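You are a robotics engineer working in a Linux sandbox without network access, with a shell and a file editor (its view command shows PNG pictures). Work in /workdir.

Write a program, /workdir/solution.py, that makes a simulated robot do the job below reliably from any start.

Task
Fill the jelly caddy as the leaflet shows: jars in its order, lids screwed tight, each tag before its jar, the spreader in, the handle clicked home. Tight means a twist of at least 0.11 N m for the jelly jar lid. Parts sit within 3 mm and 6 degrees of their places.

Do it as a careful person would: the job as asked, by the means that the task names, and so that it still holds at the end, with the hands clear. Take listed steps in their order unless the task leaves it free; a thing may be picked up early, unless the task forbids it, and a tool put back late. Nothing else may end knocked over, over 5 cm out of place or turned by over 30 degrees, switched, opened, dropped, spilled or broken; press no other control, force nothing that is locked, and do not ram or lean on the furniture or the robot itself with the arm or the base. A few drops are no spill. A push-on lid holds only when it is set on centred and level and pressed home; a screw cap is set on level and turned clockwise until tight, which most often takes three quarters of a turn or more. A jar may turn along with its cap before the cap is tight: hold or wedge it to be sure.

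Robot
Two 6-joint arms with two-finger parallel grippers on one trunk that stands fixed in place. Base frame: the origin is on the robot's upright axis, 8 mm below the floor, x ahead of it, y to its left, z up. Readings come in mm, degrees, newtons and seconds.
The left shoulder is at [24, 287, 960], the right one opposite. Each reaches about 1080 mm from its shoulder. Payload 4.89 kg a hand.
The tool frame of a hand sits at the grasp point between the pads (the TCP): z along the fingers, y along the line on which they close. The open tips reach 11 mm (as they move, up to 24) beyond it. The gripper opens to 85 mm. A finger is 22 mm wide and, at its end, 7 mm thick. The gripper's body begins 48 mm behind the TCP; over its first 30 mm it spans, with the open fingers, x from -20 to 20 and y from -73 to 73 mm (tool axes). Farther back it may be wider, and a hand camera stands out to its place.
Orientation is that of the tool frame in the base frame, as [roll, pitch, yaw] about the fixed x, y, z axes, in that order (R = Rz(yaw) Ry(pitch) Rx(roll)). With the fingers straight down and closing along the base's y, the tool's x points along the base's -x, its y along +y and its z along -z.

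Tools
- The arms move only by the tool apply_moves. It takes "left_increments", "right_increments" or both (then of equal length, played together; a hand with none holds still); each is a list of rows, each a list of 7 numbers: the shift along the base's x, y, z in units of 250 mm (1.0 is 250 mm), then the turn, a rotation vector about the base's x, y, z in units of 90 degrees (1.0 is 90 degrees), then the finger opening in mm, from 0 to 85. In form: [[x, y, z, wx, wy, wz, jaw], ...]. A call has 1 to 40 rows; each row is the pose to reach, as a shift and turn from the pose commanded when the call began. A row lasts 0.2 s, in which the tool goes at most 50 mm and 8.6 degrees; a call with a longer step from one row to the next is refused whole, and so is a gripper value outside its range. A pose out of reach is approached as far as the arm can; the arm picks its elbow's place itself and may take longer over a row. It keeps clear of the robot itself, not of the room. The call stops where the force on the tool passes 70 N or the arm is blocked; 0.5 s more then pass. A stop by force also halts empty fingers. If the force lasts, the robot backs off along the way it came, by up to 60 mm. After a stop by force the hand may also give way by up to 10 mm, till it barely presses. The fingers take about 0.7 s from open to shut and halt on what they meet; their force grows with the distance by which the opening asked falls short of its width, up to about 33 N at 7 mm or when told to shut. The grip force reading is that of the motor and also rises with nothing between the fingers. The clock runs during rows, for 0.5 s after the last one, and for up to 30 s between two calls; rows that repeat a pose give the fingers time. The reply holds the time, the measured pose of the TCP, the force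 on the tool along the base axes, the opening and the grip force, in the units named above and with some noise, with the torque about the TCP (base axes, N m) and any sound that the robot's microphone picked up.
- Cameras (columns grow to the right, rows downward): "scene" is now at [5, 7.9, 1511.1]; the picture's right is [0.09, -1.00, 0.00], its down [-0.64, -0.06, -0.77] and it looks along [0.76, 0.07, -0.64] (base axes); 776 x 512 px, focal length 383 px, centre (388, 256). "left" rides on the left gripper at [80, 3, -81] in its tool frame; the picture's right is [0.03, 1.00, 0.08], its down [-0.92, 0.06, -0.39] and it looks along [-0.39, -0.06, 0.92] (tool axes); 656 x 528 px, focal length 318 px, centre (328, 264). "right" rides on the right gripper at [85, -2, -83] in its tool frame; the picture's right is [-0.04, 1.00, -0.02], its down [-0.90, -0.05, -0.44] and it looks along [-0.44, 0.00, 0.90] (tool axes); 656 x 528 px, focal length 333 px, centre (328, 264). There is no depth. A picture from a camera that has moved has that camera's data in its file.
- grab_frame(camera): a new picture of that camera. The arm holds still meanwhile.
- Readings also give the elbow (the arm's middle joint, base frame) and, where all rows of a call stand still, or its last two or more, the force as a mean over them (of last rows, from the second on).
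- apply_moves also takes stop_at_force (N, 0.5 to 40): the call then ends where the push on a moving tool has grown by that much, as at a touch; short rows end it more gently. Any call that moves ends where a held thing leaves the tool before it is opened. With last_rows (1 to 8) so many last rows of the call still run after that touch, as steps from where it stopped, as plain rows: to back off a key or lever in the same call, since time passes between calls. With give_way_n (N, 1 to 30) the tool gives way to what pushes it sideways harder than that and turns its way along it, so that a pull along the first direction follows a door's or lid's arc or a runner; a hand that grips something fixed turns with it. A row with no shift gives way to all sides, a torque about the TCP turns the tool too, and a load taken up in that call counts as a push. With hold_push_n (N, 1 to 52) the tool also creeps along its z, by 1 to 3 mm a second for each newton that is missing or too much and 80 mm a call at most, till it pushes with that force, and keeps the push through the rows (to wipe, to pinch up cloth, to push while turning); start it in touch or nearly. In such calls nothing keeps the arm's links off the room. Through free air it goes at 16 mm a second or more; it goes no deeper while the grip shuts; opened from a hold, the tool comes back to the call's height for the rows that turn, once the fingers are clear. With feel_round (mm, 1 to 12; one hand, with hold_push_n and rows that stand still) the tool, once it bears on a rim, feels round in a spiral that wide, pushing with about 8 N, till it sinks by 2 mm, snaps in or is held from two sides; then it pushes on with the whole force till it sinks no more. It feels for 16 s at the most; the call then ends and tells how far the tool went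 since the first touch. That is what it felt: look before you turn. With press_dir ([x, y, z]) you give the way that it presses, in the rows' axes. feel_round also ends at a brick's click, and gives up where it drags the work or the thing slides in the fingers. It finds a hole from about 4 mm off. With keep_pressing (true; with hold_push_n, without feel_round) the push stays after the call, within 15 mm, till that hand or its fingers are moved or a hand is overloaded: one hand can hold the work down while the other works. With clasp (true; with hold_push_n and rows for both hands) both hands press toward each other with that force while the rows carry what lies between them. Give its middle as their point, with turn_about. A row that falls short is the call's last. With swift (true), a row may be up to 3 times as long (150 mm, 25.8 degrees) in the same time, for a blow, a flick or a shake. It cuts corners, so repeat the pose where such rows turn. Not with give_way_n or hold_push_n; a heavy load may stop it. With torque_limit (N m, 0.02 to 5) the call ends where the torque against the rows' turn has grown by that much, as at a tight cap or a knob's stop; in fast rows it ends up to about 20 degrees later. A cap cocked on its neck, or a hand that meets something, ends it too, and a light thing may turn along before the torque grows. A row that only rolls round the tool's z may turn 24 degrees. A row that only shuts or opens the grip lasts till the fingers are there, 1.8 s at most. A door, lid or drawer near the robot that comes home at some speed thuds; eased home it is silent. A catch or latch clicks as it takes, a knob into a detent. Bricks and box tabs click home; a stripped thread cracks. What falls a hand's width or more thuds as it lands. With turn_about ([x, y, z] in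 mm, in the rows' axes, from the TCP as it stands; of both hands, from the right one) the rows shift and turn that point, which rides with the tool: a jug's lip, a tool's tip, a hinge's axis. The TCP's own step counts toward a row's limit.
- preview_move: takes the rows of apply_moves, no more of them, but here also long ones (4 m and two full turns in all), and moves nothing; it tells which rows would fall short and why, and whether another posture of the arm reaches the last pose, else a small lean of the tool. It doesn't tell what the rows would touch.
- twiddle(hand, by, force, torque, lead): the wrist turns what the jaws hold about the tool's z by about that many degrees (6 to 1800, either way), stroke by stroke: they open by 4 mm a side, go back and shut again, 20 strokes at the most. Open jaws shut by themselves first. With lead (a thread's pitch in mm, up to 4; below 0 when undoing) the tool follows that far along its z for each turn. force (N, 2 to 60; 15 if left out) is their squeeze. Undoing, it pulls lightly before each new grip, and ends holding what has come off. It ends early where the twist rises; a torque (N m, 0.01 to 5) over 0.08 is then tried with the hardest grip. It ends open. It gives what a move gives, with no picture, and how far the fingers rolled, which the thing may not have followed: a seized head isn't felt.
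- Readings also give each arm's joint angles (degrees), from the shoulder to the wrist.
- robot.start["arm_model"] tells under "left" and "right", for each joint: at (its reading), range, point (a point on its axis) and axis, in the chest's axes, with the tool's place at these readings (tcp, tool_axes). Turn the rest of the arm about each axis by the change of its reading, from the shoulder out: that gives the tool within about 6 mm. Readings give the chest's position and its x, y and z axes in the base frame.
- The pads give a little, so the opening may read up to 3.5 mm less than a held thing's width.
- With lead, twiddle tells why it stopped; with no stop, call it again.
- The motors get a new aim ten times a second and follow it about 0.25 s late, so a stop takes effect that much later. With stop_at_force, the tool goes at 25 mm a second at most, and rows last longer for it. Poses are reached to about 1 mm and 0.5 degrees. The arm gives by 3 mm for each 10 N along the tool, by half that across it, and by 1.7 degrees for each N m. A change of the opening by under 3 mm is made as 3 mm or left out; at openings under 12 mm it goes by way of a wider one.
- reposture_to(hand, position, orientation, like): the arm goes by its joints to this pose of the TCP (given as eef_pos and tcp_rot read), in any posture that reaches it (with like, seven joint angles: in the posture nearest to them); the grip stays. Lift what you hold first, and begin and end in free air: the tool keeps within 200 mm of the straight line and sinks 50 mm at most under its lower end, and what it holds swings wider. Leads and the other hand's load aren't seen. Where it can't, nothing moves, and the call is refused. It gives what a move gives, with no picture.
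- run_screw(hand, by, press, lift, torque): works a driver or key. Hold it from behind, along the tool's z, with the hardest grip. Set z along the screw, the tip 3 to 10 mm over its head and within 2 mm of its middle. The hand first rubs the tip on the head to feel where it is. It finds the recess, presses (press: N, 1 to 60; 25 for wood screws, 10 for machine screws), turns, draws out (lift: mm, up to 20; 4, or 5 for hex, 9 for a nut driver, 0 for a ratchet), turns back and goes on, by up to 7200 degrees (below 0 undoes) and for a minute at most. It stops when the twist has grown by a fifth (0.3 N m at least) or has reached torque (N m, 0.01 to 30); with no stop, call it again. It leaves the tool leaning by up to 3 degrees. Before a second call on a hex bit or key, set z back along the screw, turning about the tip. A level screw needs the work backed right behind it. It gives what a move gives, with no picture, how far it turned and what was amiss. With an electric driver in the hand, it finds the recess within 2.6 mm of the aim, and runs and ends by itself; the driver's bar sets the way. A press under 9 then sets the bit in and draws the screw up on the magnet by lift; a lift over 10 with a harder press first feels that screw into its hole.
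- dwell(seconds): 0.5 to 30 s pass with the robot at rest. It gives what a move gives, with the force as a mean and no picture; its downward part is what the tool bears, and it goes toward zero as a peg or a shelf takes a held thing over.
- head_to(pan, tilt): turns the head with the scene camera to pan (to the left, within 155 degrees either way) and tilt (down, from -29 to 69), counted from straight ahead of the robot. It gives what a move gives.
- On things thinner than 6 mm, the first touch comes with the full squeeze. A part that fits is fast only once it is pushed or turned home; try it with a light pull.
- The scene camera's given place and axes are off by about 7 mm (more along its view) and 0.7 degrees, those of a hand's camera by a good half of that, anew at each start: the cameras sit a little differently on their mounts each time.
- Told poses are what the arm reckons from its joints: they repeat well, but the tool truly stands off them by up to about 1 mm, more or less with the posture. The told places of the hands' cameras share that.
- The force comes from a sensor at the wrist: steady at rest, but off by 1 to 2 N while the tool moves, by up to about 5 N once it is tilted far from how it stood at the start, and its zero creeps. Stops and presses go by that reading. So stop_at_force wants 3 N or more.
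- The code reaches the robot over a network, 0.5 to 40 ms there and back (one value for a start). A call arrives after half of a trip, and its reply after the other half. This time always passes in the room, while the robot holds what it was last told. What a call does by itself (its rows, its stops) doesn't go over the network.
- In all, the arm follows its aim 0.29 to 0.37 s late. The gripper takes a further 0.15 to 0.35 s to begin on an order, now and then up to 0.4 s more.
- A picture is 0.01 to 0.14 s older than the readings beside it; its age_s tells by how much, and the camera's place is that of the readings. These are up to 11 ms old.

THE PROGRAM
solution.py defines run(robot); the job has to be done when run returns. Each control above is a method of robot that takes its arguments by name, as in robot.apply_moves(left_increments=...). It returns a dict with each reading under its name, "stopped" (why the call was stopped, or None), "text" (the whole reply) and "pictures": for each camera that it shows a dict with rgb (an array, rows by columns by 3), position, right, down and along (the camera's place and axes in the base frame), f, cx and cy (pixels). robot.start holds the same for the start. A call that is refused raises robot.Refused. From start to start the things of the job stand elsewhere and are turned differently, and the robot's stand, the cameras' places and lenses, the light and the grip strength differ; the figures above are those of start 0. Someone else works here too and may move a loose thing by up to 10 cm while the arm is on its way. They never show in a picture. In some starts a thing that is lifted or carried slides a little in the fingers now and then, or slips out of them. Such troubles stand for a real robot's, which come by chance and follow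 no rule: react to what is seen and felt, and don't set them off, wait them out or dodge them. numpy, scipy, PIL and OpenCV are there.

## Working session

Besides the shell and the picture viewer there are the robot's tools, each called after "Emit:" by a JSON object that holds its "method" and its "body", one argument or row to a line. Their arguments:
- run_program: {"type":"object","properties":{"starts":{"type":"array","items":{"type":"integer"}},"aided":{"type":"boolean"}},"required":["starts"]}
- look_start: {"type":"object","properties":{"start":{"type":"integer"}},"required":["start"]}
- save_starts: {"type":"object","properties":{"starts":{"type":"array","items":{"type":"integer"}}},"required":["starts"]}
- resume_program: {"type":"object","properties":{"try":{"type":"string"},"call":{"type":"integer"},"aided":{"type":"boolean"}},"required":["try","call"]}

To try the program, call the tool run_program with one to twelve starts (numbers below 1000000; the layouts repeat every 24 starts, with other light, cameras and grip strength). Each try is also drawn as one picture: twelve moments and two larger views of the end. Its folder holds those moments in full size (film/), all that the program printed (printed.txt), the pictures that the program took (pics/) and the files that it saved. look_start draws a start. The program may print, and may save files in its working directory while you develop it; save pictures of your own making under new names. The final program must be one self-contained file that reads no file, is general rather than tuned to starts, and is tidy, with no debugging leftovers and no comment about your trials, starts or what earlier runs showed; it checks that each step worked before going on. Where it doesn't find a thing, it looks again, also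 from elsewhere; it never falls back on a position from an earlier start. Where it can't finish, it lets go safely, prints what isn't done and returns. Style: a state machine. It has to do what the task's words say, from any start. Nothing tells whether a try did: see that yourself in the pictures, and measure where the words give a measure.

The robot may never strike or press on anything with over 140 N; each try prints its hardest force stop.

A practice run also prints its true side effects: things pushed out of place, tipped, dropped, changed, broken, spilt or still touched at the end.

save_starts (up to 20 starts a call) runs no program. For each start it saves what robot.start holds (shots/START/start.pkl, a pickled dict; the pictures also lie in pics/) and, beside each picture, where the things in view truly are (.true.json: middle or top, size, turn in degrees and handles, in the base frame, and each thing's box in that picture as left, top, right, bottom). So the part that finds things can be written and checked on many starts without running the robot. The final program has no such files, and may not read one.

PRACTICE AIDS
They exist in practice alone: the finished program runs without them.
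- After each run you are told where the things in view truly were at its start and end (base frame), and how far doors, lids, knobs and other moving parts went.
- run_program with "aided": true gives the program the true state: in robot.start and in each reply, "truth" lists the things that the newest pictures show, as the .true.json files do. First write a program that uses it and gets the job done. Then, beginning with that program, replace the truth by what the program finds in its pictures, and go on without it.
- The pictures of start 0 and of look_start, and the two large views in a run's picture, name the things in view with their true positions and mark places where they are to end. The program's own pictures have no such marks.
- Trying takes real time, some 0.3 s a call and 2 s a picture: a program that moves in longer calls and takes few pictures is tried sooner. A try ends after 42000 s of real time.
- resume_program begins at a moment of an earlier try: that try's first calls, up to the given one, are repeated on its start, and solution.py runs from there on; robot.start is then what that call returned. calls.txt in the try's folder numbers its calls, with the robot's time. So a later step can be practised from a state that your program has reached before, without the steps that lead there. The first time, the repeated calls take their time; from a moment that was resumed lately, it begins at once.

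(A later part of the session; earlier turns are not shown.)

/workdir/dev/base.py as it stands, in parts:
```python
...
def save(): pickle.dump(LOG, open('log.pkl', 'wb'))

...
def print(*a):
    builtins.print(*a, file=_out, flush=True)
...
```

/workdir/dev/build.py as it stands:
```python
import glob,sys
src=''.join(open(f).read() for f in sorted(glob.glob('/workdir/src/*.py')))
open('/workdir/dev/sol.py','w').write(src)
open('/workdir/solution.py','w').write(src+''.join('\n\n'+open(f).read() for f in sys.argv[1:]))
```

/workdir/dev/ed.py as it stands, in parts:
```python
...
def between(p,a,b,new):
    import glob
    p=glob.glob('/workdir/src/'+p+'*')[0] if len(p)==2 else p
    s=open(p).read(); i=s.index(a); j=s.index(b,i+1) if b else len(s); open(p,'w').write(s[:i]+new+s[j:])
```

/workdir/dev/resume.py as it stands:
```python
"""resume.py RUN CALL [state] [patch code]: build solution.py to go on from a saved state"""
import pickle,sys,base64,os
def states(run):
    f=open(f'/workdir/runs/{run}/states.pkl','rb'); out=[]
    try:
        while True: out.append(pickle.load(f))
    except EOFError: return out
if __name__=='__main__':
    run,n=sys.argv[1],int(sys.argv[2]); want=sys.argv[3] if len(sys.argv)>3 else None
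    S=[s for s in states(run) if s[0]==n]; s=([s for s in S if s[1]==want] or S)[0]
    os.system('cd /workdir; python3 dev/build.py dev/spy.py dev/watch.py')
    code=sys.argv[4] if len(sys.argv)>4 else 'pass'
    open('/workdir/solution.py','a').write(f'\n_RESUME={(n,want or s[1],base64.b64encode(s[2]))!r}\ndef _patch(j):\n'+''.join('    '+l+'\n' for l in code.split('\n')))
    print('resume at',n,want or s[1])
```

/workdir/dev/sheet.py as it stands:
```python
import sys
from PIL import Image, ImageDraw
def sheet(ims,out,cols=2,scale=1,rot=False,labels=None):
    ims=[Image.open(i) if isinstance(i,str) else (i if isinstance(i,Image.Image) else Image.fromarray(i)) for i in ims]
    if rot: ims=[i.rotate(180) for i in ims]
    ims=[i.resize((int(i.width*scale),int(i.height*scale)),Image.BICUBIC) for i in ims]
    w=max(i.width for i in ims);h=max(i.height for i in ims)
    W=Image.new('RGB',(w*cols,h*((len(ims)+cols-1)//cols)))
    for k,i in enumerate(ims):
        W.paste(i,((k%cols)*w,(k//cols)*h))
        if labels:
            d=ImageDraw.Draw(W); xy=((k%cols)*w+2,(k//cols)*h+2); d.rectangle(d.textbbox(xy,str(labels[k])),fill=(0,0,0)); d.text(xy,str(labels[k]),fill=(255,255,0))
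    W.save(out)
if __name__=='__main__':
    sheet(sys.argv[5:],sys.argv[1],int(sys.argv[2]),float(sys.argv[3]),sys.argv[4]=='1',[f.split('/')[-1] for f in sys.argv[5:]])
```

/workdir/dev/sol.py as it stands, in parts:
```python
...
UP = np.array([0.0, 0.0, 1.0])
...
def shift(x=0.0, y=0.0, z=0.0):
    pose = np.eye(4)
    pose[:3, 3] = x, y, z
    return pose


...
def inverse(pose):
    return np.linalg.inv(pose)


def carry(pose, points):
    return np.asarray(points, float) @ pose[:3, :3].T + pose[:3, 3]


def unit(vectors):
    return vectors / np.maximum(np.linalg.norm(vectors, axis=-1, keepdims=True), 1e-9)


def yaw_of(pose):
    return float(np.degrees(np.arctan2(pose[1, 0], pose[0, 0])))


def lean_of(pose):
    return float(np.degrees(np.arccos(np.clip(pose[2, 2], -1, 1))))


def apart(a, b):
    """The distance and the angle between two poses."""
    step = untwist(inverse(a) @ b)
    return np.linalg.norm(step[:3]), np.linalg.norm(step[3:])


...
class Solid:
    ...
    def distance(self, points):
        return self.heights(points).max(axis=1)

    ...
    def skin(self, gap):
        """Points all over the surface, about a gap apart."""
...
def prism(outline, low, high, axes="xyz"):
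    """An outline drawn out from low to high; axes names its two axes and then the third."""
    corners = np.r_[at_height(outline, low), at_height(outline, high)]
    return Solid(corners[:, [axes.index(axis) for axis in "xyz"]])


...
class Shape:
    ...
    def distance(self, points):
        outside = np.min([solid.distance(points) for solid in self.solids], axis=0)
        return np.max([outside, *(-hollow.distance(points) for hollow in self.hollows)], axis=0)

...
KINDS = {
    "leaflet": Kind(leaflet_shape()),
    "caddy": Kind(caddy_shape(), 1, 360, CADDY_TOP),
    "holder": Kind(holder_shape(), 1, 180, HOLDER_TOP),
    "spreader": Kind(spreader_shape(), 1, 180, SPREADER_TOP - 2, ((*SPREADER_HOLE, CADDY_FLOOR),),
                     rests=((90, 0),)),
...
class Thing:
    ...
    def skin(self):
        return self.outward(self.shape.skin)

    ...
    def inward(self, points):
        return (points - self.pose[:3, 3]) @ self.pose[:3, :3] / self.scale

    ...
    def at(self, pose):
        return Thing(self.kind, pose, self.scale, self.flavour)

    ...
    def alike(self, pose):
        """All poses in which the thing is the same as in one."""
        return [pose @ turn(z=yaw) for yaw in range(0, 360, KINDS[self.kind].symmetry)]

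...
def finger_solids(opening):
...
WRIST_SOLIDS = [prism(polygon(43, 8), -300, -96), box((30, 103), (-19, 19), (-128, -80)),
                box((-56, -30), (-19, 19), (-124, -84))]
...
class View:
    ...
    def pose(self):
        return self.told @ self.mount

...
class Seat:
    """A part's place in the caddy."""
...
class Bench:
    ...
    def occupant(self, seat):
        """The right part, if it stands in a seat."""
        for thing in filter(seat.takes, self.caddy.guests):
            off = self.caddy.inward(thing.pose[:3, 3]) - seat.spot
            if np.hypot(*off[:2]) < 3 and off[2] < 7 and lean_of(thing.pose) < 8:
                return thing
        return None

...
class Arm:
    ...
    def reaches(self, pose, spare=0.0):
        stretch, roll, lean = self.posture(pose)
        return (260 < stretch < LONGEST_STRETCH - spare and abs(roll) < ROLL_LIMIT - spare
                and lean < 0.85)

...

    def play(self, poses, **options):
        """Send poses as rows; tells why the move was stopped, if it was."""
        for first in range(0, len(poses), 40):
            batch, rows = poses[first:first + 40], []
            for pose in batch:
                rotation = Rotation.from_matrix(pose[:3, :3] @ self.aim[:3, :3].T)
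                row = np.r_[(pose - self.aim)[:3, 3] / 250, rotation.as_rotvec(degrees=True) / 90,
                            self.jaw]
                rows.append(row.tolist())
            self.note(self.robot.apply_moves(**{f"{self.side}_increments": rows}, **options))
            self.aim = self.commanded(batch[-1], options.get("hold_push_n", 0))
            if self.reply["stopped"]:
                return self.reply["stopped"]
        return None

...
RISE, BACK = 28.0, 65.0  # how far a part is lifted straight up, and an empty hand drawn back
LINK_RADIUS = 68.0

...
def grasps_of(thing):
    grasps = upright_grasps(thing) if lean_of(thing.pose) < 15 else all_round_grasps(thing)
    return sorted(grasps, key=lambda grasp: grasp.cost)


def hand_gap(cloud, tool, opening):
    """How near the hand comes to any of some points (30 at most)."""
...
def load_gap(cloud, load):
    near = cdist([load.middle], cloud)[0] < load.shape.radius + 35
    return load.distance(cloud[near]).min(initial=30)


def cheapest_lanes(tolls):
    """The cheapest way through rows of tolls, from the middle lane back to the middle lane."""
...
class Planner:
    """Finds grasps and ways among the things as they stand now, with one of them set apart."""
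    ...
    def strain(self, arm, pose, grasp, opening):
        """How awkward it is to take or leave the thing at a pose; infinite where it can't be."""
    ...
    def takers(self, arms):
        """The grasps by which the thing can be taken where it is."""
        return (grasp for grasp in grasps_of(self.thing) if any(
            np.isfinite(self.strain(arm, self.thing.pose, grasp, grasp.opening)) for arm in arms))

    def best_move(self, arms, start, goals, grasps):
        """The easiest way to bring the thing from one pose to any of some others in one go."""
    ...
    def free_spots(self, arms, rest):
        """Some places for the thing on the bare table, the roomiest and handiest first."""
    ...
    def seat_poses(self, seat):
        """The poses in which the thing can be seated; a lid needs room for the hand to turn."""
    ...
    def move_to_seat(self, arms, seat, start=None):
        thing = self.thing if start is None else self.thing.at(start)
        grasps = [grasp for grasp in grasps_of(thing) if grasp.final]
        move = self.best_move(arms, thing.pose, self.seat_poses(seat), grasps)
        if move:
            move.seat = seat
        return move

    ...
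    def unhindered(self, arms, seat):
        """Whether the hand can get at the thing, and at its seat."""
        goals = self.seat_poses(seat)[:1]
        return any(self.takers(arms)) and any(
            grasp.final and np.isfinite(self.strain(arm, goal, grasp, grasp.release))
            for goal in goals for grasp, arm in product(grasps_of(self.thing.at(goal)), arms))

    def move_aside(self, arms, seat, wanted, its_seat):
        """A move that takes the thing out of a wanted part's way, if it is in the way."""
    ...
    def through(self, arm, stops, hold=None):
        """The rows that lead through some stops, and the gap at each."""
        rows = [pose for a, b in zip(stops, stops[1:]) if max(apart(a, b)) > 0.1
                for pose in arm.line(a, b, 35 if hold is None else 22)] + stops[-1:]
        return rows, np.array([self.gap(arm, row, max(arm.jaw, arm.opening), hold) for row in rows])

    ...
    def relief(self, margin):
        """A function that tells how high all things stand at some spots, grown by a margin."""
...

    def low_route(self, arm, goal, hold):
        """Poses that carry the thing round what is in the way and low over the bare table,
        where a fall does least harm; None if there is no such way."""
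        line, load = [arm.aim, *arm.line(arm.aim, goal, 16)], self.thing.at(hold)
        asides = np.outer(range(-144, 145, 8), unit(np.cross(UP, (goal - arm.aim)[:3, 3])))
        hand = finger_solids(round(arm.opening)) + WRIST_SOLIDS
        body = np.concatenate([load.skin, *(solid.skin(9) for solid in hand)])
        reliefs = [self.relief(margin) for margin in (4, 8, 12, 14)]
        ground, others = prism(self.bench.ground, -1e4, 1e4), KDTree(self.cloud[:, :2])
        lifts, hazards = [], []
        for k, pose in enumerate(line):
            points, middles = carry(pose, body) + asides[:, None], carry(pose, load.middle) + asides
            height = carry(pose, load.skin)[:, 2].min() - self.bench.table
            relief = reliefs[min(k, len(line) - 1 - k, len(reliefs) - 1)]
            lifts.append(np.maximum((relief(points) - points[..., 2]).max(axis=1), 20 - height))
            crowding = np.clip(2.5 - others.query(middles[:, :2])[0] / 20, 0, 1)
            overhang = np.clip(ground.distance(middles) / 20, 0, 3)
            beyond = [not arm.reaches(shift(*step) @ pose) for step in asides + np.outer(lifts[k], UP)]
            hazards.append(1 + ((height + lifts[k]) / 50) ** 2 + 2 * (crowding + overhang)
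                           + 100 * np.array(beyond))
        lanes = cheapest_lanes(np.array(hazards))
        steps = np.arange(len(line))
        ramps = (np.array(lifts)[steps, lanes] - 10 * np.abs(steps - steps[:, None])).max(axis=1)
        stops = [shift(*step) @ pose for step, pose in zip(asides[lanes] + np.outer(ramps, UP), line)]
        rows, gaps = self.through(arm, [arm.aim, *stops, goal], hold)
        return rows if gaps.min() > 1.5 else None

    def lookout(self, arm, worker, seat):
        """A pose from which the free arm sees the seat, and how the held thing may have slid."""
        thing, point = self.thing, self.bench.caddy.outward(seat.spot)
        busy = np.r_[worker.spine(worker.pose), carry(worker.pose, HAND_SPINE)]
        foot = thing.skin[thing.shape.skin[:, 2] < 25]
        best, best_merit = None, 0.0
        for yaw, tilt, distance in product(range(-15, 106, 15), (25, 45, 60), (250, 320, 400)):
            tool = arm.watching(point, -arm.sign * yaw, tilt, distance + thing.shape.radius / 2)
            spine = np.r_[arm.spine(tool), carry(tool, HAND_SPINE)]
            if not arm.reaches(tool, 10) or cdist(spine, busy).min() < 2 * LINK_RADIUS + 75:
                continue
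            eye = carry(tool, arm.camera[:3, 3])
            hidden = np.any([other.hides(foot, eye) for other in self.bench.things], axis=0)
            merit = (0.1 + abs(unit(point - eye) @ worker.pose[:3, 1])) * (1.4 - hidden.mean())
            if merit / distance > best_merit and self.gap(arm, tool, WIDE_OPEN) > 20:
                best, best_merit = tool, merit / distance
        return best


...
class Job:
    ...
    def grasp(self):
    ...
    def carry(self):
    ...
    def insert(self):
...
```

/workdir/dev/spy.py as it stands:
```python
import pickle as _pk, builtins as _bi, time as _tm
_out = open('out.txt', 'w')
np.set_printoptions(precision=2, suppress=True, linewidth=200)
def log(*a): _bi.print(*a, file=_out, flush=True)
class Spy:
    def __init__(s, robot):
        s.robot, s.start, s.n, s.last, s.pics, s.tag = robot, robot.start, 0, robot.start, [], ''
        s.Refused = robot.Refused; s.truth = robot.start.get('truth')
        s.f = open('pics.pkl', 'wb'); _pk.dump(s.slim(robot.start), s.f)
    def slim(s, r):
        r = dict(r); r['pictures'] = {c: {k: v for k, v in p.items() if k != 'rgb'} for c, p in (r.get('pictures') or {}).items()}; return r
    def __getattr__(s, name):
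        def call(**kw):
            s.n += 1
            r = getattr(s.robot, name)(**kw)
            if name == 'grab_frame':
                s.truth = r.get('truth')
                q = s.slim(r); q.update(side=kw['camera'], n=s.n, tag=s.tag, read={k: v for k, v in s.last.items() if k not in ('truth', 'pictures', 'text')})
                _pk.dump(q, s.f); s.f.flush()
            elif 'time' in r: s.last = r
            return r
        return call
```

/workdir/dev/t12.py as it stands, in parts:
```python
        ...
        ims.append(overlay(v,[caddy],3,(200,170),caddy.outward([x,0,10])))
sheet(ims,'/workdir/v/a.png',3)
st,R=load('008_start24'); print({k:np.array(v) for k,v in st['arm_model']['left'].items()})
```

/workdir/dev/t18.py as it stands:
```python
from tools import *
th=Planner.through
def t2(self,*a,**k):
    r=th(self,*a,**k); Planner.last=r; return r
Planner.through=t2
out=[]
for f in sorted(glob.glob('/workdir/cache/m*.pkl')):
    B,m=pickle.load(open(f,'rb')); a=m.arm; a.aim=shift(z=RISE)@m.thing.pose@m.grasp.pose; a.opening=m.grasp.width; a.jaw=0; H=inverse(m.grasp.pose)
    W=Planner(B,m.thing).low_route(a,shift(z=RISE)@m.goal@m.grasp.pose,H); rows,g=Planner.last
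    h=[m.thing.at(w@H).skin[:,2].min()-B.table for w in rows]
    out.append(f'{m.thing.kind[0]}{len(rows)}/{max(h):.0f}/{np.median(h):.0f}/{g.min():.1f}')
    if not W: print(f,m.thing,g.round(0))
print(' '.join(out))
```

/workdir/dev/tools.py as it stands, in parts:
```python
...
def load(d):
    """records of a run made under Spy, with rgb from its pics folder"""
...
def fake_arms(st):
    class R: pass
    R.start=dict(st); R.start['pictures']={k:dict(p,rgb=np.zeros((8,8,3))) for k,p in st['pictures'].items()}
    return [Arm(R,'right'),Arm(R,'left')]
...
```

```bash
cd /workdir/dev && cat > x.py <<'E'
from tools import *
for k in range(11,20):
    B,m=pickle.load(open(f'/workdir/cache/m11_{k}.pkl','rb'))
    print(k,m.thing,m.arm.side,m.thing.pose[:3,3].round(),m.goal[:3,3].round(),round(m.cost),round(180-lean_of(m.grasp.pose)))
print(B.caddy.pose[:3,3],yaw_of(B.caddy.pose),B.table, B.ground.min(0),B.ground.max(0))
st,R=load('008_start11'); arms=fake_arms(st)
P=Planner(B,m.thing)
print([tuple(p[:2,3].round().astype(int).tolist()) for p in P.free_spots(arms,(0,0))][:30])
for spot in KINDS['lid'].seats:
    seat=Seat('lid',spot,'',False)
    if not B.occupant(seat):
        g=P.seat_poses(seat); print(g[0][:3,3],[ (a.side,min(P.strain(a,g[0],gr,gr.release) for gr in grasps_of(m.thing) if gr.final),min(P.strain(a,m.thing.pose,gr,gr.opening) for gr in grasps_of(m.thing) if gr.final)) for a in arms])
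im=np.full((400,800,3),255,np.uint8); px=lambda p:np.array([400-p[1]/1.6,(1150-p[0])/1.6])
for p in np.r_[P.cloud,B.clutter]: cv2.circle(im,tuple(map(int,px(p))),1,(150,150,150),-1)
for k,p in enumerate(P.free_spots(arms,(0,0))): cv2.putText(im,str(k),tuple(map(int,px(p[:3,3]))),0,.35,(255,0,0))
cv2.polylines(im,[np.int32([px(p) for p in B.ground[ConvexHull(B.ground).vertices]])],True,(0,0,255))
Image.fromarray(im).save('/workdir/v/a.png')
E
OMP_NUM_THREADS=1 python3 x.py
```

```text
11 the lid right [720. -84. 724.] [ 842. -146.  789.] 2 0
12 the lid right [ 625. -433.  724.] [ 834. -211.  789.] 2 0
13 the lid right [ 815. -381.  724.] [849. -81. 789.] 3 0
14 the lid left [801. 169. 724.] [864.  48. 789.] 3 0
15 the handle right [936. -64. 724.] [674. -23. 724.] 4 14
16 the lid left [1019.   18.  724.] [709. 257. 724.] 66 40
17 the lid left [709. 257. 724.] [709. 257. 724.] 61 0
18 the lid left [709. 257. 724.] [709. 257. 724.] 61 0
19 the lid left [709. 257. 724.] [709. 257. 724.] 61 0
[846.18 -81.06 724.2 ] -96.64373716154893 724.2040517800243 [ 603.93 -477.65] [1061.32  395.69]
[(709, 257), (779, 222), (744, 222), (814, 257), (814, 327), (744, 12), (744, 82), (744, -58), (884, 222), (884, 257), (744, 152), (849, 187), (919, 222), (919, 257), (919, 327), (954, 187), (814, -338), (849, 152), (954, -233), (954, -163), (954, -128), (989, 47), (989, 117), (989, -58), (989, -93), (919, -303), (989, -163), (919, -268)]
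[856.59 -16.8  789.04] [('right', np.float64(2.3609776656433237), inf), ('left', inf, np.float64(0.5135721343108168))]
```

View /workdir/v/a.png

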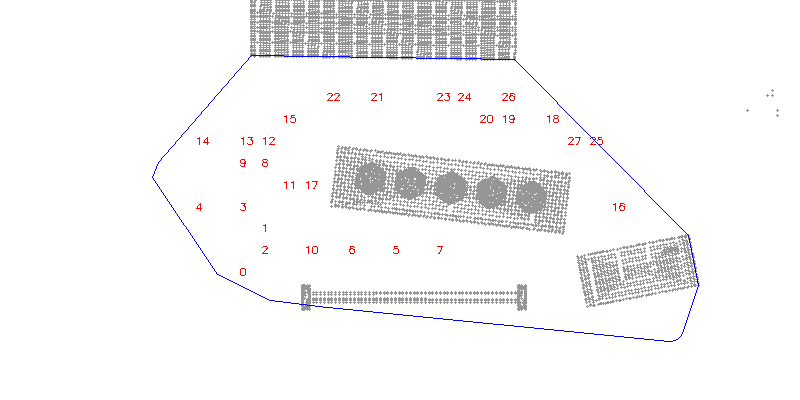

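```bash
cd /workdir && cat > /tmp/e.py <<'E'
import sys; sys.path.insert(0,'dev'); from ed import *
between('60','    def move_to_stopover(','    def unhindered(','''    def stopovers(self, arms, seat, rest, suits):
        """Moves that leave the thing on the table in a rest, with what would follow priced in."""
        thing, grasps, sure = self.thing, list(self.takers(arms)), 0
        firsts = (self.best_move(arms, thing.pose, thing.alike(spot), grasps)
                  for spot in self.free_spots(arms, rest))
        for first in islice((move for move in firsts if move and suits(move.goal)), 30):
            second = self.move_to_seat(arms, seat, first.goal)
            nearer, lean = (thing.pose - first.goal)[0, 3], lean_of(first.goal)
            first.cost += second.cost if second else 90 + lean + 20 * first.goal[0, 2] - nearer / 20
            if second or nearer > 40 or abs(lean - lean_of(thing.pose)) > 10:
                yield first
            sure += bool(second)
            if sure == 3:
                break

    def move_to_stopover(self, arms, seat, suits=lambda pose: True):
        """A move to a spot on the table from which the thing's seat is easier to reach."""
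        rests = KINDS[seat.kind].rests[:1 if lean_of(self.thing.pose) < 15 else None]
        moves = [move for rest in rests for move in self.stopovers(arms, seat, rest, suits)]
        return min(moves, key=lambda move: move.cost, default=None)

''')
between('70','''        for seat, thing in due:
            if Planner(bench, thing).unhindered''','''    # ------------------------------------------------------------ picking''','''        hindered = [pair for pair in due if not Planner(bench, pair[1]).unhindered(arms, pair[0])]
        for seat, thing in due:
            if (seat, thing) not in hindered:
                yield seat, Planner(bench, thing).move_to_stopover(arms, seat)
        for seat, thing in hindered:
            for part, its_seat in {part: seat for seat, part in pairs if part is not thing}.items():
                yield its_seat, Planner(bench, part).move_aside(arms, its_seat, thing, seat)

''')
E
cat dev/ed.py; python3 /tmp/e.py && python3 dev/build.py && grep -n "def sample" -A8 src/30_vision.py && cd dev && cat > x.py <<'E'
from tools import *
B,m=pickle.load(open('/workdir/cache/m7_04.pkl','rb')); a=m.arm; a.aim=shift(z=RISE)@m.thing.pose@m.grasp.pose; a.opening=m.grasp.width; a.jaw=0; H=inverse(m.grasp.pose)
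th=Planner.through
def t2(self,*a,**k):
    r=th(self,*a,**k); Planner.last=r; return r
Planner.through=t2
P=Planner(B,m.thing); P.low_route(a,shift(z=RISE)@m.goal@m.grasp.pose,H); rows,g=Planner.last
for r,x in list(zip(rows,g))[-7:]:
    t=m.thing.at(r@H); print(B.caddy.inward(t.pose[:3,3]),round(x,1),round(load_gap(P.cloud,t),1),round(hand_gap(P.cloud,r,5),1),[(P.relief(k)(t.skin)-t.skin[:,2]).max().round(1) for k in (4,8,12)])
E
OMP_NUM_THREADS=1 python3 x.py
```

```text
def sub(p,a,b):
    import glob
    p=glob.glob('/workdir/src/'+p+'*')[0] if len(p)==2 else p
    s=open(p).read(); assert a in s,(p,a); open(p,'w').write(s.replace(a,b))
def between(p,a,b,new):
    import glob
    p=glob.glob('/workdir/src/'+p+'*')[0] if len(p)==2 else p
    s=open(p).read(); i=s.index(a); j=s.index(b,i+1) if b else len(s); open(p,'w').write(s[:i]+new+s[j:])
71:def sample(image, pixels):
72-    """The image's values at an array of pixel positions."""
73-    flat = pixels.reshape(-1, 2).astype(np.float32)
74-    padded = np.resize(flat, (len(flat) // 1024 + 1, 1024, 2))
75-    values = cv2.remap(image, padded, None, cv2.INTER_LINEAR, borderMode=cv2.BORDER_REPLICATE)
76-    channels = image.shape[2:]
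77-    return values.reshape(-1, *channels)[:len(flat)].reshape(*pixels.shape[:-1], *channels)
78-
79-
[162.14 -93.41  19.47] 22.0 30.0 30.0 [np.float64(-740.9), np.float64(-740.9), np.float64(-740.9)]
[149.7  -82.59  19.46] 22.0 30.0 24.4 [np.float64(-740.9), np.float64(-740.9), np.float64(-740.9)]
[138.99 -64.19  19.45] 13.8 13.8 18.2 [np.float64(-740.9), np.float64(-740.9), np.float64(-434.4)]
[134.5  -51.19  22.17] 1.2 1.2 21.0 [np.float64(2.8), np.float64(6.8), np.float64(10.8)]
[130.   -38.2   24.89] 3.9 3.9 23.8 [np.float64(0.0), np.float64(4.0), np.float64(8.0)]
[130.   -38.2   35.22] 14.2 14.2 29.3 [np.float64(-10.6), np.float64(-6.6), np.float64(-2.6)]
[130.   -38.2   35.22] 14.2 14.2 29.3 [np.float64(-10.6), np.float64(-6.6), np.float64(-2.6)]
```

```bash
cd /workdir && cat > /tmp/e.py <<'E'
import sys; sys.path.insert(0,'dev'); from ed import *
between('60','    def low_route(','    def lookout(','''    def lifts(self, arm, line, load, asides):
        """How far the hand and its load have to rise to pass, all along a line and beside it."""
        hand = finger_solids(round(arm.opening)) + WRIST_SOLIDS
        body = np.concatenate([load.skin, *(solid.skin(9) for solid in hand)])
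        reliefs = [self.relief(margin) for margin in (8, 12, 14)]
        lifts = np.zeros((len(line), len(asides)))
        for k, pose in enumerate(line[1:-1], 1):
            points = carry(pose, body) + asides[:, None]
            relief = reliefs[min(k, len(line) - 1 - k, len(reliefs)) - 1]
            floor = np.maximum(relief(points), self.bench.table + CARRYING_HEIGHT)
            lifts[k] = (floor - points[..., 2]).max(axis=1)
        return lifts

    def low_route(self, arm, goal, hold):
        """Poses that carry the thing round what is in the way and low over the bare table,
        where a fall does least harm; None if there is no such way."""
        line, load = [arm.aim, *arm.line(arm.aim, goal, 16)], self.thing.at(hold)
        asides = np.outer(range(-144, 145, 8), unit(np.cross(UP, (goal - arm.aim)[:3, 3])))
        ground, others = prism(self.bench.ground, -1e4, 1e4), KDTree(self.cloud[:, :2])
        hazards = []
        for pose, lifts in zip(line, self.lifts(arm, line, load, asides)):
            middles = carry(pose, load.middle) + asides
            fall = carry(pose, load.skin)[:, 2].min() + lifts - self.bench.table
            crowding = np.clip(2.5 - others.query(middles[:, :2])[0] / 20, 0, 1)
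            overhang = np.clip(ground.distance(middles) / 20, 0, 3)
            within = [arm.reaches(shift(*step) @ pose) for step in asides + np.outer(lifts, UP)]
            hazards.append(np.where(within, 1, 100) + (fall / 50) ** 2 + 2 * (crowding + overhang))
        lanes = cheapest_lanes(np.array(hazards))
        line = arm.chain([shift(*asides[lane]) @ pose for lane, pose in zip(lanes, line)], 17)
        steps = np.arange(len(line))
        lifts = self.lifts(arm, line, load, np.zeros((1, 3)))
        ramps = (lifts - 8 * np.abs(steps - steps[:, None])).max(axis=0)
        stops = [shift(z=rise) @ pose for rise, pose in zip(ramps, line)]
        rows, gaps = self.through(arm, [arm.aim, *stops, goal], hold)
        return rows if gaps.min() > 1.5 else None

''')
sub('60','''        rows = [pose for a, b in zip(stops, stops[1:]) if max(apart(a, b)) > 0.1
                for pose in arm.line(a, b, 35 if hold is None else 22)] + stops[-1:]
''','''        rows = arm.chain(stops, 35 if hold is None else 22)[1:] + stops[-1:]
''')
sub('60','LINK_RADIUS = 68.0','CARRYING_HEIGHT, LINK_RADIUS = 20.0, 68.0')
sub('50','''    def play(self''','''    def chain(self, stops, step):
        """Poses along the lines that join some stops, from the first stop on."""
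        legs = [leg for leg in zip(stops, stops[1:]) if max(apart(*leg)) > 0.1]
        return stops[:1] + [pose for leg in legs for pose in self.line(*leg, step)]

    def play(self''')
E
python3 /tmp/e.py && python3 dev/build.py && cd dev && rm ../cache/m11_1[7-9].pkl ../cache/m11_2?.pkl; (OMP_NUM_THREADS=1 timeout 560 python3 -u t15.py 11 > /tmp/b.txt 2>&1 & OMP_NUM_THREADS=1 python3 t18.py; wait; cat /tmp/b.txt)
```

```text
t42/54/20/8.0 t40/36/20/8.0 t40/36/20/8.0 t34/36/20/7.5 t52/36/20/8.0 j50/56/20/7.6 j33/51/20/10.3 j23/56/36/8.0 j53/56/20/8.0 j25/83/66/10.3 l17/93/56/9.3 l41/93/20/12.0 l37/93/34/10.3 l21/93/38/12.0 h26/64/36/10.9 l35/28/20/16.4 t36/54/34/6.9 t35/36/20/8.1 t33/36/20/8.1 t37/36/20/7.9 t20/40/30/8.1 j11/56/47/8.1 j56/56/20/8.1 j12/56/43/8.1 j35/56/20/8.1 j76/59/26/5.7 l11/92/67/10.9 l24/92/20/11.8 l42/92/20/6.0 l30/92/32/4.9 l24/42/20/11.2 l31/92/20/9.3 s36/36/20/8.1 h11/36/35/8.2 t47/55/20/7.8 t42/36/20/7.8 t41/36/20/7.8 t16/36/22/7.8 t56/36/20/7.8 j34/58/20/7.8 j37/39/34/7.5 j45/58/22/7.8 j25/53/36/7.5 j38/56/20/5.6 j18/54/31/11.5 l13/95/58/9.8 l33/95/20/11.7 l41/95/20/11.7 l23/95/35/4.4 l44/28/20/11.7 l29/95/20/11.7 s40/36/20/7.8 h9/48/36/7.8
11 tR0:42/54 tR0:40/36 tR0:40/36 tR10:34/36 tR10:52/36 jR10:50/56 jL0:33/51 jR0:23/56 jL20:53/56 jL20:25/83 lR0:17/93 lR0:41/93 lR0:37/93 lL0:21/93 hR14*:26/64 lL40*:34/28 lR0:NONE sR0:39/36 hR10:17/36 148s
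```

View /workdir/v/s11.png

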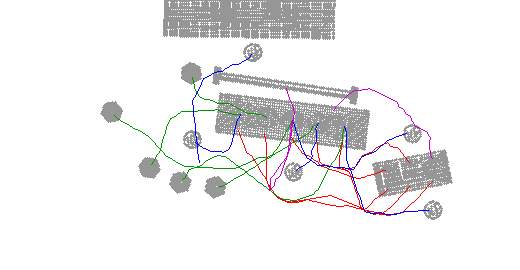

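```bash
cd /workdir && cat dev/watch.py dev/drop.py dev/t17.py; cat dev/lg.sh
```

```text
import traceback as _tb
_J = []
def _fit(thing, views, scope, *a, _f=fit, **k):
    before = thing.pose; r = _f(thing, views, scope, *a, **k)
    tag = _J[0].robot.tag
    if tag not in ('survey', 'find_caddy', 'calibrate') and (tuple(scope) != (4, 4, 2, 0, 0, 1) or r < .45):
        log(f'      fit {thing} n={len(views)} {r:.2f}', untwist(inverse(before) @ thing.pose))
        if thing.kind not in ('caddy', 'leaflet') or r < .5:
            ims = []
            for v in views[:3]:
                im = cv2.resize(np.clip(v.rgb, 0, 255).astype(np.uint8), None, fx=2, fy=2, interpolation=cv2.INTER_CUBIC)
                others = [*_J[0].bench.things, thing]
                for t, c in ((_J[0].caddy, (255, 255, 255)), (thing, (0, 255, 255))):
                    for q in np.round(Trace(t, v, 2, others).pixels * 2).astype(int): im[q[1]:q[1] + 2, q[0]:q[0] + 2] = c
                if thing.shape.radius < 80:
                    c = v.project(thing.middle) * 2; im = cv2.getRectSubPix(im, (480, 400), (float(c[0]), float(c[1])))
                ims.append(im[::-1, ::-1, ::-1])
            h = min(i.shape[0] for i in ims)
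            cv2.imwrite(f'f{_J[0].robot.n:04d}_{tag}_{thing.kind}.jpg', np.hstack([i[:h] for i in ims]))
    return r
fit = _fit
def _note(self, reply, _f=Arm.note):
    _f(self, reply)
    if _J:
        extra = [l for l in reply['text'].split('\n') if not l.startswith(('left_', 'right_', 'time', 'chest', 'head', 'truth')) and 'joints allow' not in l]
        log(f'    {_J[0].robot.n} {self.side[0]}', self.pose[:3, 3].round(1), f'r{self.posture(self.pose)[1]:.0f} w{self.opening}', 'F', self.force, 'T', self.torque.round(2), ' '.join(extra).replace('; the commanded pose is now the measured one', '')[:200])
Arm.note = _note
def _wrap(name):
    f = getattr(Job, name)
    def g(self):
        m0 = self.move; self.robot.tag = name; t0 = _tm.process_time()
        log(f'  {name.upper()} @{self.robot.n} t={self.robot.last["time"]:.0f}')
        _dump(self, name)
        try: r = f(self)
        except Exception as e:
            log('!! TROUBLE', name, self.robot.n, repr(e))
            if not isinstance(e, Trouble): log(_tb.format_exc())
            if name in ('survey', 'choose'): self.troubles += _IMPATIENCE
            raise
        if name == 'survey':
            for t in self.bench.things: log('      ', t, t.pose[:3, 3].round(1), round(yaw_of(t.pose)), round(lean_of(t.pose)))
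        if name == 'choose' and r == State.OVERLOOK:
            m = self.move; log(f'== {self.robot.n} {m.thing} {m.thing.middle.round()} {m.arm.side} tilt {180 - lean_of(m.grasp.pose):.0f} w{m.grasp.width:.0f} cost {m.cost:.1f} ->', m.seat or 'stopover', m.goal[:3, 3].round(), f'{_tm.process_time() - t0:.0f}s')
        if name == 'let_go': log('   => in', m0.thing, 'offers', self.offers, 'turned', round(self.seat.turned))
        return r
    setattr(Job, name, g)
_IMPATIENCE = 6
import sys as _sys, types as _ty, zlib as _zl, base64 as _b64
_m = _sys.modules['sol'] = _ty.ModuleType('sol')
for _c in (Thing, Bench, Seat, Move, Grasp, Arm, Job, State):
    _c.__module__ = 'sol'; setattr(_m, _c.__name__, _c)
Spy.__reduce__ = lambda s: (int, ())
_sf = open('states.pkl', 'wb')
def _dump(j, name):
    for a in j.arms: a.reply = {k: v for k, v in a.reply.items() if k != 'pictures'}
    _pk.dump((j.robot.n, name, _zl.compress(_pk.dumps(j))), _sf); _sf.flush()
for _s in State: _wrap(_s.name.lower())
_RESUME = None
def run(robot):
    spy = Spy(robot); state = State.FIND_CADDY
    if _RESUME:
        spy.n, name, blob = _RESUME; j = _pk.loads(_zl.decompress(_b64.b64decode(blob))); state = State[name.upper()]
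        j.robot = spy; spy.last = j.arms[0].reply
        for a in j.arms: a.robot = spy
        _patch(j)
    else: j = Job(spy)
    _J.append(j); j.run(state); log('END', j.robot.n, 'troubles', j.troubles, f'cpu {_tm.process_time():.0f}')
_D = dict(left=None, dice=None, count=0)
_P = dict(tag=.25, jar=.3, lid=.25, spreader=.6, handle=.6)
MOST_TROUBLES = 40; _IMPATIENCE = 9
def _carry(self, _f=Job.carry):
    if _D['dice'] is None: _D['dice'] = np.random.default_rng(int(abs(self.caddy.pose[0, 3]) * 1000))
    d = _D['dice']; _D['left'] = int(d.integers(8, 34)) if d.random() < _P[self.move.thing.kind] and _D.get('last') != str(self.move.thing) else None
    _D['job'] = self
    try: return _f(self)
    finally: _D['left'] = None
Job.carry = _carry
def _play(self, poses, _f=Arm.play, **k):
    if _D['left'] is None or self is not _D['job'].move.arm: return _f(self, poses, **k)
    if len(poses) < _D['left']:
        _D['left'] -= len(poses); return _f(self, poses, **k)
    n, _D['left'] = _D['left'], None
    _f(self, poses[:n], **k); log('XX DROP', _D['job'].move.thing, self.pose[:3, 3]); _D['last'] = str(_D['job'].move.thing)
    self.grip(self.opening + 7); self.grip(0); self.reply['stopped'] = 'injected drop'
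    return 'injected drop'
Arm.play = _play
"""t17 RUN:CALL ... replay surveys"""
from tools import *
import time,os
ims=[]; a0=Bench.admit; b0=sol.busy_spots; g0=Bench.guesses; seen=[]
def guesses(self,*a):
    r=g0(self,*a); seen.extend(r); return r
def admit(self,g,views):
    n=list(self.things); S=sorted([p for p in seen if all(o.kind!=p[1].kind or np.linalg.norm(o.middle-p[1].middle)>12 for o in n)],key=lambda p:-p[0]); seen.clear(); top=[]
    for s,t in S:
        if len(top)<3 and all(np.linalg.norm(t.middle-x.middle)>8 for _,x,_ in top): top.append((s,t,self.clearance(t)))
    a0(self,g,views); new=[t for t in self.things if t not in n]
    print('\n  ',S[0][1].kind,[f'{s:.2f}@{t.middle.round()} l{lean_of(t.pose):.0f} c{c:.1f}' for s,t,c in top],'NEW',[f'{t.middle.round()} l{lean_of(t.pose):.0f}' for t in new])
    for t in new or [top[0][1]]: ims.extend(overlay(v,[t],2,110 if t.kind!='handle' else 400) for v in closest_views(t,views,3))
def busy(*a):
    for s in b0(*a): print(s.round().astype(int),end='') if os.environ.get('V') else print('.',end=''); yield s
Bench.guesses=guesses; Bench.admit=admit; sol.busy_spots=busy
for a in sys.argv[1:]:
    run,n=a.split(':'); J,views=job_at(run,int(n),'survey'); end=[s[0] for s in states(run) if s[0]>J.n][0]; V=views(J.n,end,['survey']); t0=time.time(); J.bench.stocked=len(J.bench.ground)>0
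    V=[v for v in V if v.hands]
    print(run,J.n,len(V),end=' '); J.bench.take_stock(V); print('   missing',J.bench.missing(),f'{time.time()-t0:.0f}s')
if ims: sheet([cv2.resize(i,(200,200)) for i in ims],os.environ.get('O','v/a.png'),6)
sed -E 's/(left|right) joints allow[^]]*\]//g; s/; the commanded pose is now the measured one//; s/ \((left|right) hand\)//; s/  +/ /g; s/\[ /[/g; s/ \]/]/g' /workdir/runs/$1/out.txt
```

```bash
cd /workdir && python3 dev/build.py dev/spy.py dev/watch.py && cp dev/sol.py /tmp/sol_a.py && (cd /workdir && OMP_NUM_THREADS=1 PYTHONPATH=dev O=v/b.png nohup python3 -u dev/t17.py 013_start52:620 013_start54:75 013_start57:403 013_start48:1228 > /tmp/t17.txt 2>&1 &) ; sleep 2
```

```text
(no output)
```

Emit:
{"method": "run_program", "body": {
  "starts": [29,30,33,49,51,55],
  "aided": true
}}

```text
start 29: the program ran to its end; ended at 1879 s after 662 calls; force stops 0; side effects: none; picture: runs/014_start29/film.png
truly, at the start (base frame, mm): jelly caddy middle [815.0, -28.0, 741.0], turned -92.0 degrees; grape jelly jar middle [731.0, 291.0, 761.0], turned -47.0 degrees; grape tag middle [734.0, -314.0, 753.0], turned -77.0 degrees; cherry jelly jar middle [691.0, 14.0, 761.0], turned 99.0 degrees; cherry tag middle [747.0, -371.0, 753.0], turned -77.0 degrees; peach jelly jar middle [873.0, 291.0, 761.0], turned -2.0 degrees; peach tag middle [790.0, -361.0, 753.0], turned -77.0 degrees; lemon jelly jar middle [686.0, 131.0, 761.0], turned -7.0 degrees; lemon tag middle [760.0, -429.0, 753.0], turned -77.0 degrees; mint jelly jar middle [656.0, 250.0, 761.0], turned 2.0 degrees; mint tag middle [777.0, -304.0, 753.0], turned 103.0 degrees; wooden spreader middle [803.0, -419.0, 781.0], turned 103.0 degrees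; jelly jar lid middle [704.0, -104.0, 736.0], turned -18.0 degrees; jelly jar lid middle [1017.0, -132.0, 736.0], turned 60.0 degrees; jelly jar lid middle [944.0, -301.0, 736.0], turned 21.0 degrees; jelly jar lid middle [793.0, 421.0, 736.0], turned 73.0 degrees
truly, at the end (base frame, mm): jelly caddy middle [818.0, -28.0, 741.0], turned -92.0 degrees; grape jelly jar middle [826.0, 106.0, 769.0], turned 85.0 degrees; grape tag middle [784.0, 108.0, 755.0], turned 88.0 degrees; cherry jelly jar middle [823.0, 39.0, 769.0], turned -155.0 degrees; cherry tag middle [781.0, 41.0, 755.0], turned 88.0 degrees; peach jelly jar middle [821.0, -28.0, 769.0], turned -35.0 degrees; peach tag middle [778.0, -26.0, 755.0], turned 88.0 degrees; lemon jelly jar middle [818.0, -95.0, 769.0], turned 25.0 degrees; lemon tag middle [775.0, -93.0, 755.0], turned -92.0 degrees; mint jelly jar middle [815.0, -161.0, 769.0], turned -35.0 degrees; mint tag middle [773.0, -159.0, 755.0], turned -93.0 degrees; wooden spreader middle [855.0, -130.0, 783.0], turned -93.0 degrees; jelly jar lid middle [818.0, -95.0, 798.0], turned 58.0 degrees; jelly jar lid middle [821.0, -28.0, 798.0], turned 76.0 degrees; jelly jar lid middle [815.0, -161.0, 798.0], turned 40.0 degrees; jelly jar lid middle [826.0, 106.0, 798.0], turned 92.0 degrees
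The leaflet shows: grape, cherry, peach, lemon, mint
APPROACH: the cherry jar is no longer where it was
The caddy is filled.

start 30: the program ran to its end; ended at 1772 s after 659 calls; force stops 0; side effects: none; picture: runs/014_start30/film.png
truly, at the start (base frame, mm): jelly caddy middle [700.0, 5.0, 727.0], turned -92.0 degrees; grape jelly jar middle [585.0, 178.0, 748.0], turned 39.0 degrees; grape tag middle [529.0, -370.0, 740.0], turned -81.0 degrees; cherry jelly jar middle [714.0, 243.0, 748.0], turned 80.0 degrees; cherry tag middle [564.0, -304.0, 740.0], turned 99.0 degrees; peach jelly jar middle [783.0, 281.0, 748.0], turned -27.0 degrees; peach tag middle [520.0, -311.0, 740.0], turned 99.0 degrees; lemon jelly jar middle [670.0, 439.0, 748.0], turned -121.0 degrees; lemon tag middle [574.0, -363.0, 740.0], turned -81.0 degrees; mint jelly jar middle [911.0, 339.0, 748.0], turned 131.0 degrees; mint tag middle [539.0, -429.0, 740.0], turned 99.0 degrees; wooden spreader middle [583.0, -422.0, 768.0], turned 99.0 degrees; jelly jar lid middle [724.0, -329.0, 722.0], turned -50.0 degrees; jelly jar lid middle [800.0, -434.0, 722.0], turned -62.0 degrees; jelly jar lid middle [563.0, 3.0, 722.0], turned 0.0 degrees; jelly jar lid middle [895.0, 79.0, 722.0], turned 115.0 degrees
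truly, at the end (base frame, mm): jelly caddy middle [702.0, 6.0, 727.0], turned -92.0 degrees; grape jelly jar middle [710.0, 141.0, 756.0], turned -95.0 degrees; grape tag middle [667.0, 143.0, 742.0], turned 88.0 degrees; cherry jelly jar middle [707.0, 73.0, 756.0], turned 25.0 degrees; cherry tag middle [665.0, 75.0, 742.0], turned -92.0 degrees; peach jelly jar middle [705.0, 6.0, 756.0], turned -95.0 degrees; peach tag middle [662.0, 7.0, 742.0], turned -92.0 degrees; lemon jelly jar middle [702.0, -62.0, 756.0], turned -155.0 degrees; lemon tag middle [659.0, -61.0, 742.0], turned 88.0 degrees; mint jelly jar middle [700.0, -130.0, 756.0], turned 85.0 degrees; mint tag middle [657.0, -128.0, 742.0], turned 88.0 degrees; wooden spreader middle [740.0, -97.0, 770.0], turned -92.0 degrees; jelly jar lid middle [700.0, -130.0, 785.0], turned 7.0 degrees; jelly jar lid middle [702.0, -62.0, 785.0], turned 10.0 degrees; jelly jar lid middle [707.0, 73.0, 785.0], turned 39.0 degrees; jelly jar lid middle [705.0, 6.0, 785.0], turned 151.0 degrees
The leaflet shows: grape, cherry, peach, lemon, mint
The caddy is filled.

start 33: the program ran to its end; ended at 1964 s after 724 calls; force stops 0; side effects: none; picture: runs/014_start33/film.png
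truly, at the start (base frame, mm): jelly caddy middle [659.0, -201.0, 730.0], turned -120.0 degrees; grape jelly jar middle [793.0, 155.0, 750.0], turned 25.0 degrees; grape tag middle [608.0, -474.0, 743.0], turned 82.0 degrees; cherry jelly jar middle [813.0, 53.0, 750.0], turned -3.0 degrees; cherry tag middle [557.0, -526.0, 743.0], turned 82.0 degrees; peach jelly jar middle [697.0, 101.0, 750.0], turned -168.0 degrees; peach tag middle [565.0, -468.0, 743.0], turned 82.0 degrees; lemon jelly jar middle [603.0, 10.0, 750.0], turned 110.0 degrees; lemon tag middle [601.0, -532.0, 743.0], turned 82.0 degrees; mint jelly jar middle [810.0, 306.0, 750.0], turned 64.0 degrees; mint tag middle [549.0, -584.0, 743.0], turned 82.0 degrees; wooden spreader middle [593.0, -590.0, 770.0], turned 82.0 degrees; jelly jar lid middle [870.0, -396.0, 725.0], turned -45.0 degrees; jelly jar lid middle [692.0, -522.0, 725.0], turned -149.0 degrees; jelly jar lid middle [850.0, -530.0, 725.0], turned -49.0 degrees; jelly jar lid middle [695.0, 220.0, 725.0], turned 28.0 degrees
truly, at the end (base frame, mm): jelly caddy middle [661.0, -200.0, 730.0], turned -120.0 degrees; grape jelly jar middle [729.0, -86.0, 758.0], turned -2.0 degrees; grape tag middle [693.0, -65.0, 745.0], turned -120.0 degrees; cherry jelly jar middle [696.0, -144.0, 758.0], turned 58.0 degrees; cherry tag middle [659.0, -123.0, 745.0], turned -120.0 degrees; peach jelly jar middle [664.0, -201.0, 758.0], turned 178.0 degrees; peach tag middle [627.0, -181.0, 745.0], turned -120.0 degrees; lemon jelly jar middle [631.0, -259.0, 758.0], turned 58.0 degrees; lemon tag middle [594.0, -238.0, 745.0], turned -120.0 degrees; mint jelly jar middle [598.0, -316.0, 758.0], turned -2.0 degrees; mint tag middle [561.0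, -296.0, 745.0], turned 60.0 degrees; wooden spreader middle [647.0, -306.0, 772.0], turned -120.0 degrees; jelly jar lid middle [664.0, -201.0, 787.0], turned -102.0 degrees; jelly jar lid middle [598.0, -316.0, 787.0], turned 156.0 degrees; jelly jar lid middle [631.0, -259.0, 787.0], turned -84.0 degrees; jelly jar lid middle [729.0, -86.0, 787.0], turned -29.0 degrees
The leaflet shows: grape, cherry, peach, lemon, mint
The caddy is filled.

start 49: the program ran to its end; ended at 1693 s after 615 calls; force stops 0; side effects: none; picture: runs/014_start49/film.png
truly, at the start (base frame, mm): jelly caddy middle [668.0, 60.0, 729.0], turned -81.0 degrees; grape jelly jar middle [820.0, 28.0, 750.0], turned 73.0 degrees; grape tag middle [832.0, -243.0, 742.0], turned -98.0 degrees; cherry jelly jar middle [772.0, 380.0, 750.0], turned 36.0 degrees; cherry tag middle [780.0, -296.0, 742.0], turned 82.0 degrees; peach jelly jar middle [960.0, 460.0, 750.0], turned 75.0 degrees; peach tag middle [788.0, -237.0, 742.0], turned 82.0 degrees; lemon jelly jar middle [832.0, 261.0, 750.0], turned -7.0 degrees; lemon tag middle [824.0, -302.0, 742.0], turned 82.0 degrees; mint jelly jar middle [942.0, 299.0, 750.0], turned -119.0 degrees; mint tag middle [772.0, -354.0, 742.0], turned -98.0 degrees; wooden spreader middle [816.0, -360.0, 769.0], turned 82.0 degrees; jelly jar lid middle [693.0, -287.0, 724.0], turned -173.0 degrees; jelly jar lid middle [981.0, -125.0, 724.0], turned -125.0 degrees; jelly jar lid middle [915.0, -378.0, 724.0], turned -34.0 degrees; jelly jar lid middle [773.0, 508.0, 724.0], turned -40.0 degrees
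truly, at the end (base frame, mm): jelly caddy middle [671.0, 60.0, 729.0], turned -81.0 degrees; grape jelly jar middle [653.0, 193.0, 758.0], turned 36.0 degrees; grape tag middle [611.0, 186.0, 744.0], turned -81.0 degrees; cherry jelly jar middle [663.0, 127.0, 758.0], turned 36.0 degrees; cherry tag middle [621.0, 120.0, 744.0], turned 99.0 degrees; peach jelly jar middle [673.0, 60.0, 758.0], turned 36.0 degrees; peach tag middle [631.0, 54.0, 744.0], turned 99.0 degrees; lemon jelly jar middle [684.0, -6.0, 758.0], turned -24.0 degrees; lemon tag middle [642.0, -12.0, 744.0], turned 99.0 degrees; mint jelly jar middle [694.0, -72.0, 758.0], turned 156.0 degrees; mint tag middle [652.0, -79.0, 744.0], turned -81.0 degrees; wooden spreader middle [727.0, -33.0, 771.0], turned 99.0 degrees; jelly jar lid middle [684.0, -6.0, 787.0], turned -137.0 degrees; jelly jar lid middle [663.0, 127.0, 787.0], turned -85.0 degrees; jelly jar lid middle [694.0, -72.0, 787.0], turned -16.0 degrees; jelly jar lid middle [673.0, 60.0, 787.0], turned -115.0 degrees
The leaflet shows: grape, cherry, peach, lemon, mint
The caddy is filled.

start 51: the program ran to its end; ended at 1732 s after 590 calls; force stops 0; side effects: none; picture: runs/014_start51/film.png
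truly, at the start (base frame, mm): jelly caddy middle [743.0, -144.0, 730.0], turned -94.0 degrees; grape jelly jar middle [1030.0, 146.0, 750.0], turned -158.0 degrees; grape tag middle [724.0, -479.0, 742.0], turned -87.0 degrees; cherry jelly jar middle [712.0, 107.0, 750.0], turned 78.0 degrees; cherry tag middle [721.0, -423.0, 742.0], turned -87.0 degrees; peach jelly jar middle [848.0, 112.0, 750.0], turned 40.0 degrees; peach tag middle [685.0, -537.0, 742.0], turned 93.0 degrees; lemon jelly jar middle [713.0, 208.0, 750.0], turned -155.0 degrees; lemon tag middle [682.0, -481.0, 742.0], turned 93.0 degrees; mint jelly jar middle [919.0, 279.0, 750.0], turned -47.0 degrees; mint tag middle [679.0, -425.0, 742.0], turned 93.0 degrees; wooden spreader middle [727.0, -535.0, 769.0], turned 93.0 degrees; jelly jar lid middle [771.0, -633.0, 726.0], turned 51.0 degrees; jelly jar lid middle [944.0, -394.0, 726.0], turned 94.0 degrees; jelly jar lid middle [878.0, -450.0, 726.0], turned 148.0 degrees; jelly jar lid middle [1008.0, -146.0, 726.0], turned -70.0 degrees
truly, at the end (base frame, mm): jelly caddy middle [744.0, -144.0, 730.0], turned -93.0 degrees; grape jelly jar middle [755.0, -17.0, 757.0], turned 144.0 degrees; grape tag middle [714.0, -15.0, 744.0], turned 87.0 degrees; cherry jelly jar middle [751.0, -81.0, 757.0], turned 24.0 degrees; cherry tag middle [710.0, -79.0, 744.0], turned 87.0 degrees; peach jelly jar middle [747.0, -144.0, 757.0], turned -36.0 degrees; peach tag middle [707.0, -142.0, 744.0], turned 87.0 degrees; lemon jelly jar middle [743.0, -208.0, 757.0], turned -96.0 degrees; lemon tag middle [703.0, -205.0, 744.0], turned -93.0 degrees; mint jelly jar middle [739.0, -272.0, 757.0], turned -36.0 degrees; mint tag middle [699.0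, -269.0, 744.0], turned -93.0 degrees; wooden spreader middle [778.0, -242.0, 770.0], turned -93.0 degrees; jelly jar lid middle [743.0, -208.0, 785.0], turned 157.0 degrees; jelly jar lid middle [751.0, -81.0, 785.0], turned 139.0 degrees; jelly jar lid middle [739.0, -272.0, 785.0], turned -129.0 degrees; jelly jar lid middle [747.0, -144.0, 785.0], turned -24.0 degrees
The leaflet shows: grape, cherry, peach, lemon, mint
The caddy is filled.

start 55: the program ran to its end; ended at 1946 s after 676 calls; force stops 0; side effects: none; picture: runs/014_start55/film.png
truly, at the start (base frame, mm): jelly caddy middle [827.0, -114.0, 732.0], turned -94.0 degrees; grape jelly jar middle [1104.0, 187.0, 752.0], turned 178.0 degrees; grape tag middle [724.0, -549.0, 745.0], turned 90.0 degrees; cherry jelly jar middle [961.0, 157.0, 752.0], turned -62.0 degrees; cherry tag middle [769.0, -431.0, 745.0], turned 90.0 degrees; peach jelly jar middle [797.0, 328.0, 752.0], turned 158.0 degrees; peach tag middle [769.0, -490.0, 745.0], turned 90.0 degrees; lemon jelly jar middle [759.0, 182.0, 752.0], turned 36.0 degrees; lemon tag middle [724.0, -490.0, 745.0], turned 90.0 degrees; mint jelly jar middle [695.0, 17.0, 752.0], turned 64.0 degrees; mint tag middle [725.0, -431.0, 745.0], turned 90.0 degrees; wooden spreader middle [768.0, -549.0, 772.0], turned 90.0 degrees; jelly jar lid middle [972.0, -572.0, 727.0], turned -64.0 degrees; jelly jar lid middle [661.0, -226.0, 727.0], turned 31.0 degrees; jelly jar lid middle [654.0, -567.0, 727.0], turned -52.0 degrees; jelly jar lid middle [925.0, 208.0, 727.0], turned -83.0 degrees
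truly, at the end (base frame, mm): jelly caddy middle [829.0, -113.0, 732.0], turned -94.0 degrees; grape jelly jar middle [840.0, 20.0, 760.0], turned 144.0 degrees; grape tag middle [798.0, 22.0, 747.0], turned 86.0 degrees; cherry jelly jar middle [836.0, -47.0, 760.0], turned -96.0 degrees; cherry tag middle [794.0, -44.0, 747.0], turned -94.0 degrees; peach jelly jar middle [832.0, -113.0, 760.0], turned 144.0 degrees; peach tag middle [789.0, -110.0, 747.0], turned -94.0 degrees; lemon jelly jar middle [827.0, -180.0, 760.0], turned 24.0 degrees; lemon tag middle [785.0, -178.0, 747.0], turned -94.0 degrees; mint jelly jar middle [823.0, -247.0, 760.0], turned 24.0 degrees; mint tag middle [781.0, -244.0, 747.0], turned -94.0 degrees; wooden spreader middle [864.0, -216.0, 774.0], turned -94.0 degrees; jelly jar lid middle [836.0, -47.0, 789.0], turned -1.0 degrees; jelly jar lid middle [823.0, -247.0, 789.0], turned -26.0 degrees; jelly jar lid middle [827.0, -180.0, 789.0], turned -50.0 degrees; jelly jar lid middle [840.0, 20.0, 789.0], turned -155.0 degrees
The leaflet shows: grape, cherry, peach, lemon, mint
CARRY: the left arm did not arrive: stopped in row 10 (left hand): the held thing left the tool; the commanded pose is now the measured one
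The caddy is filled.
```

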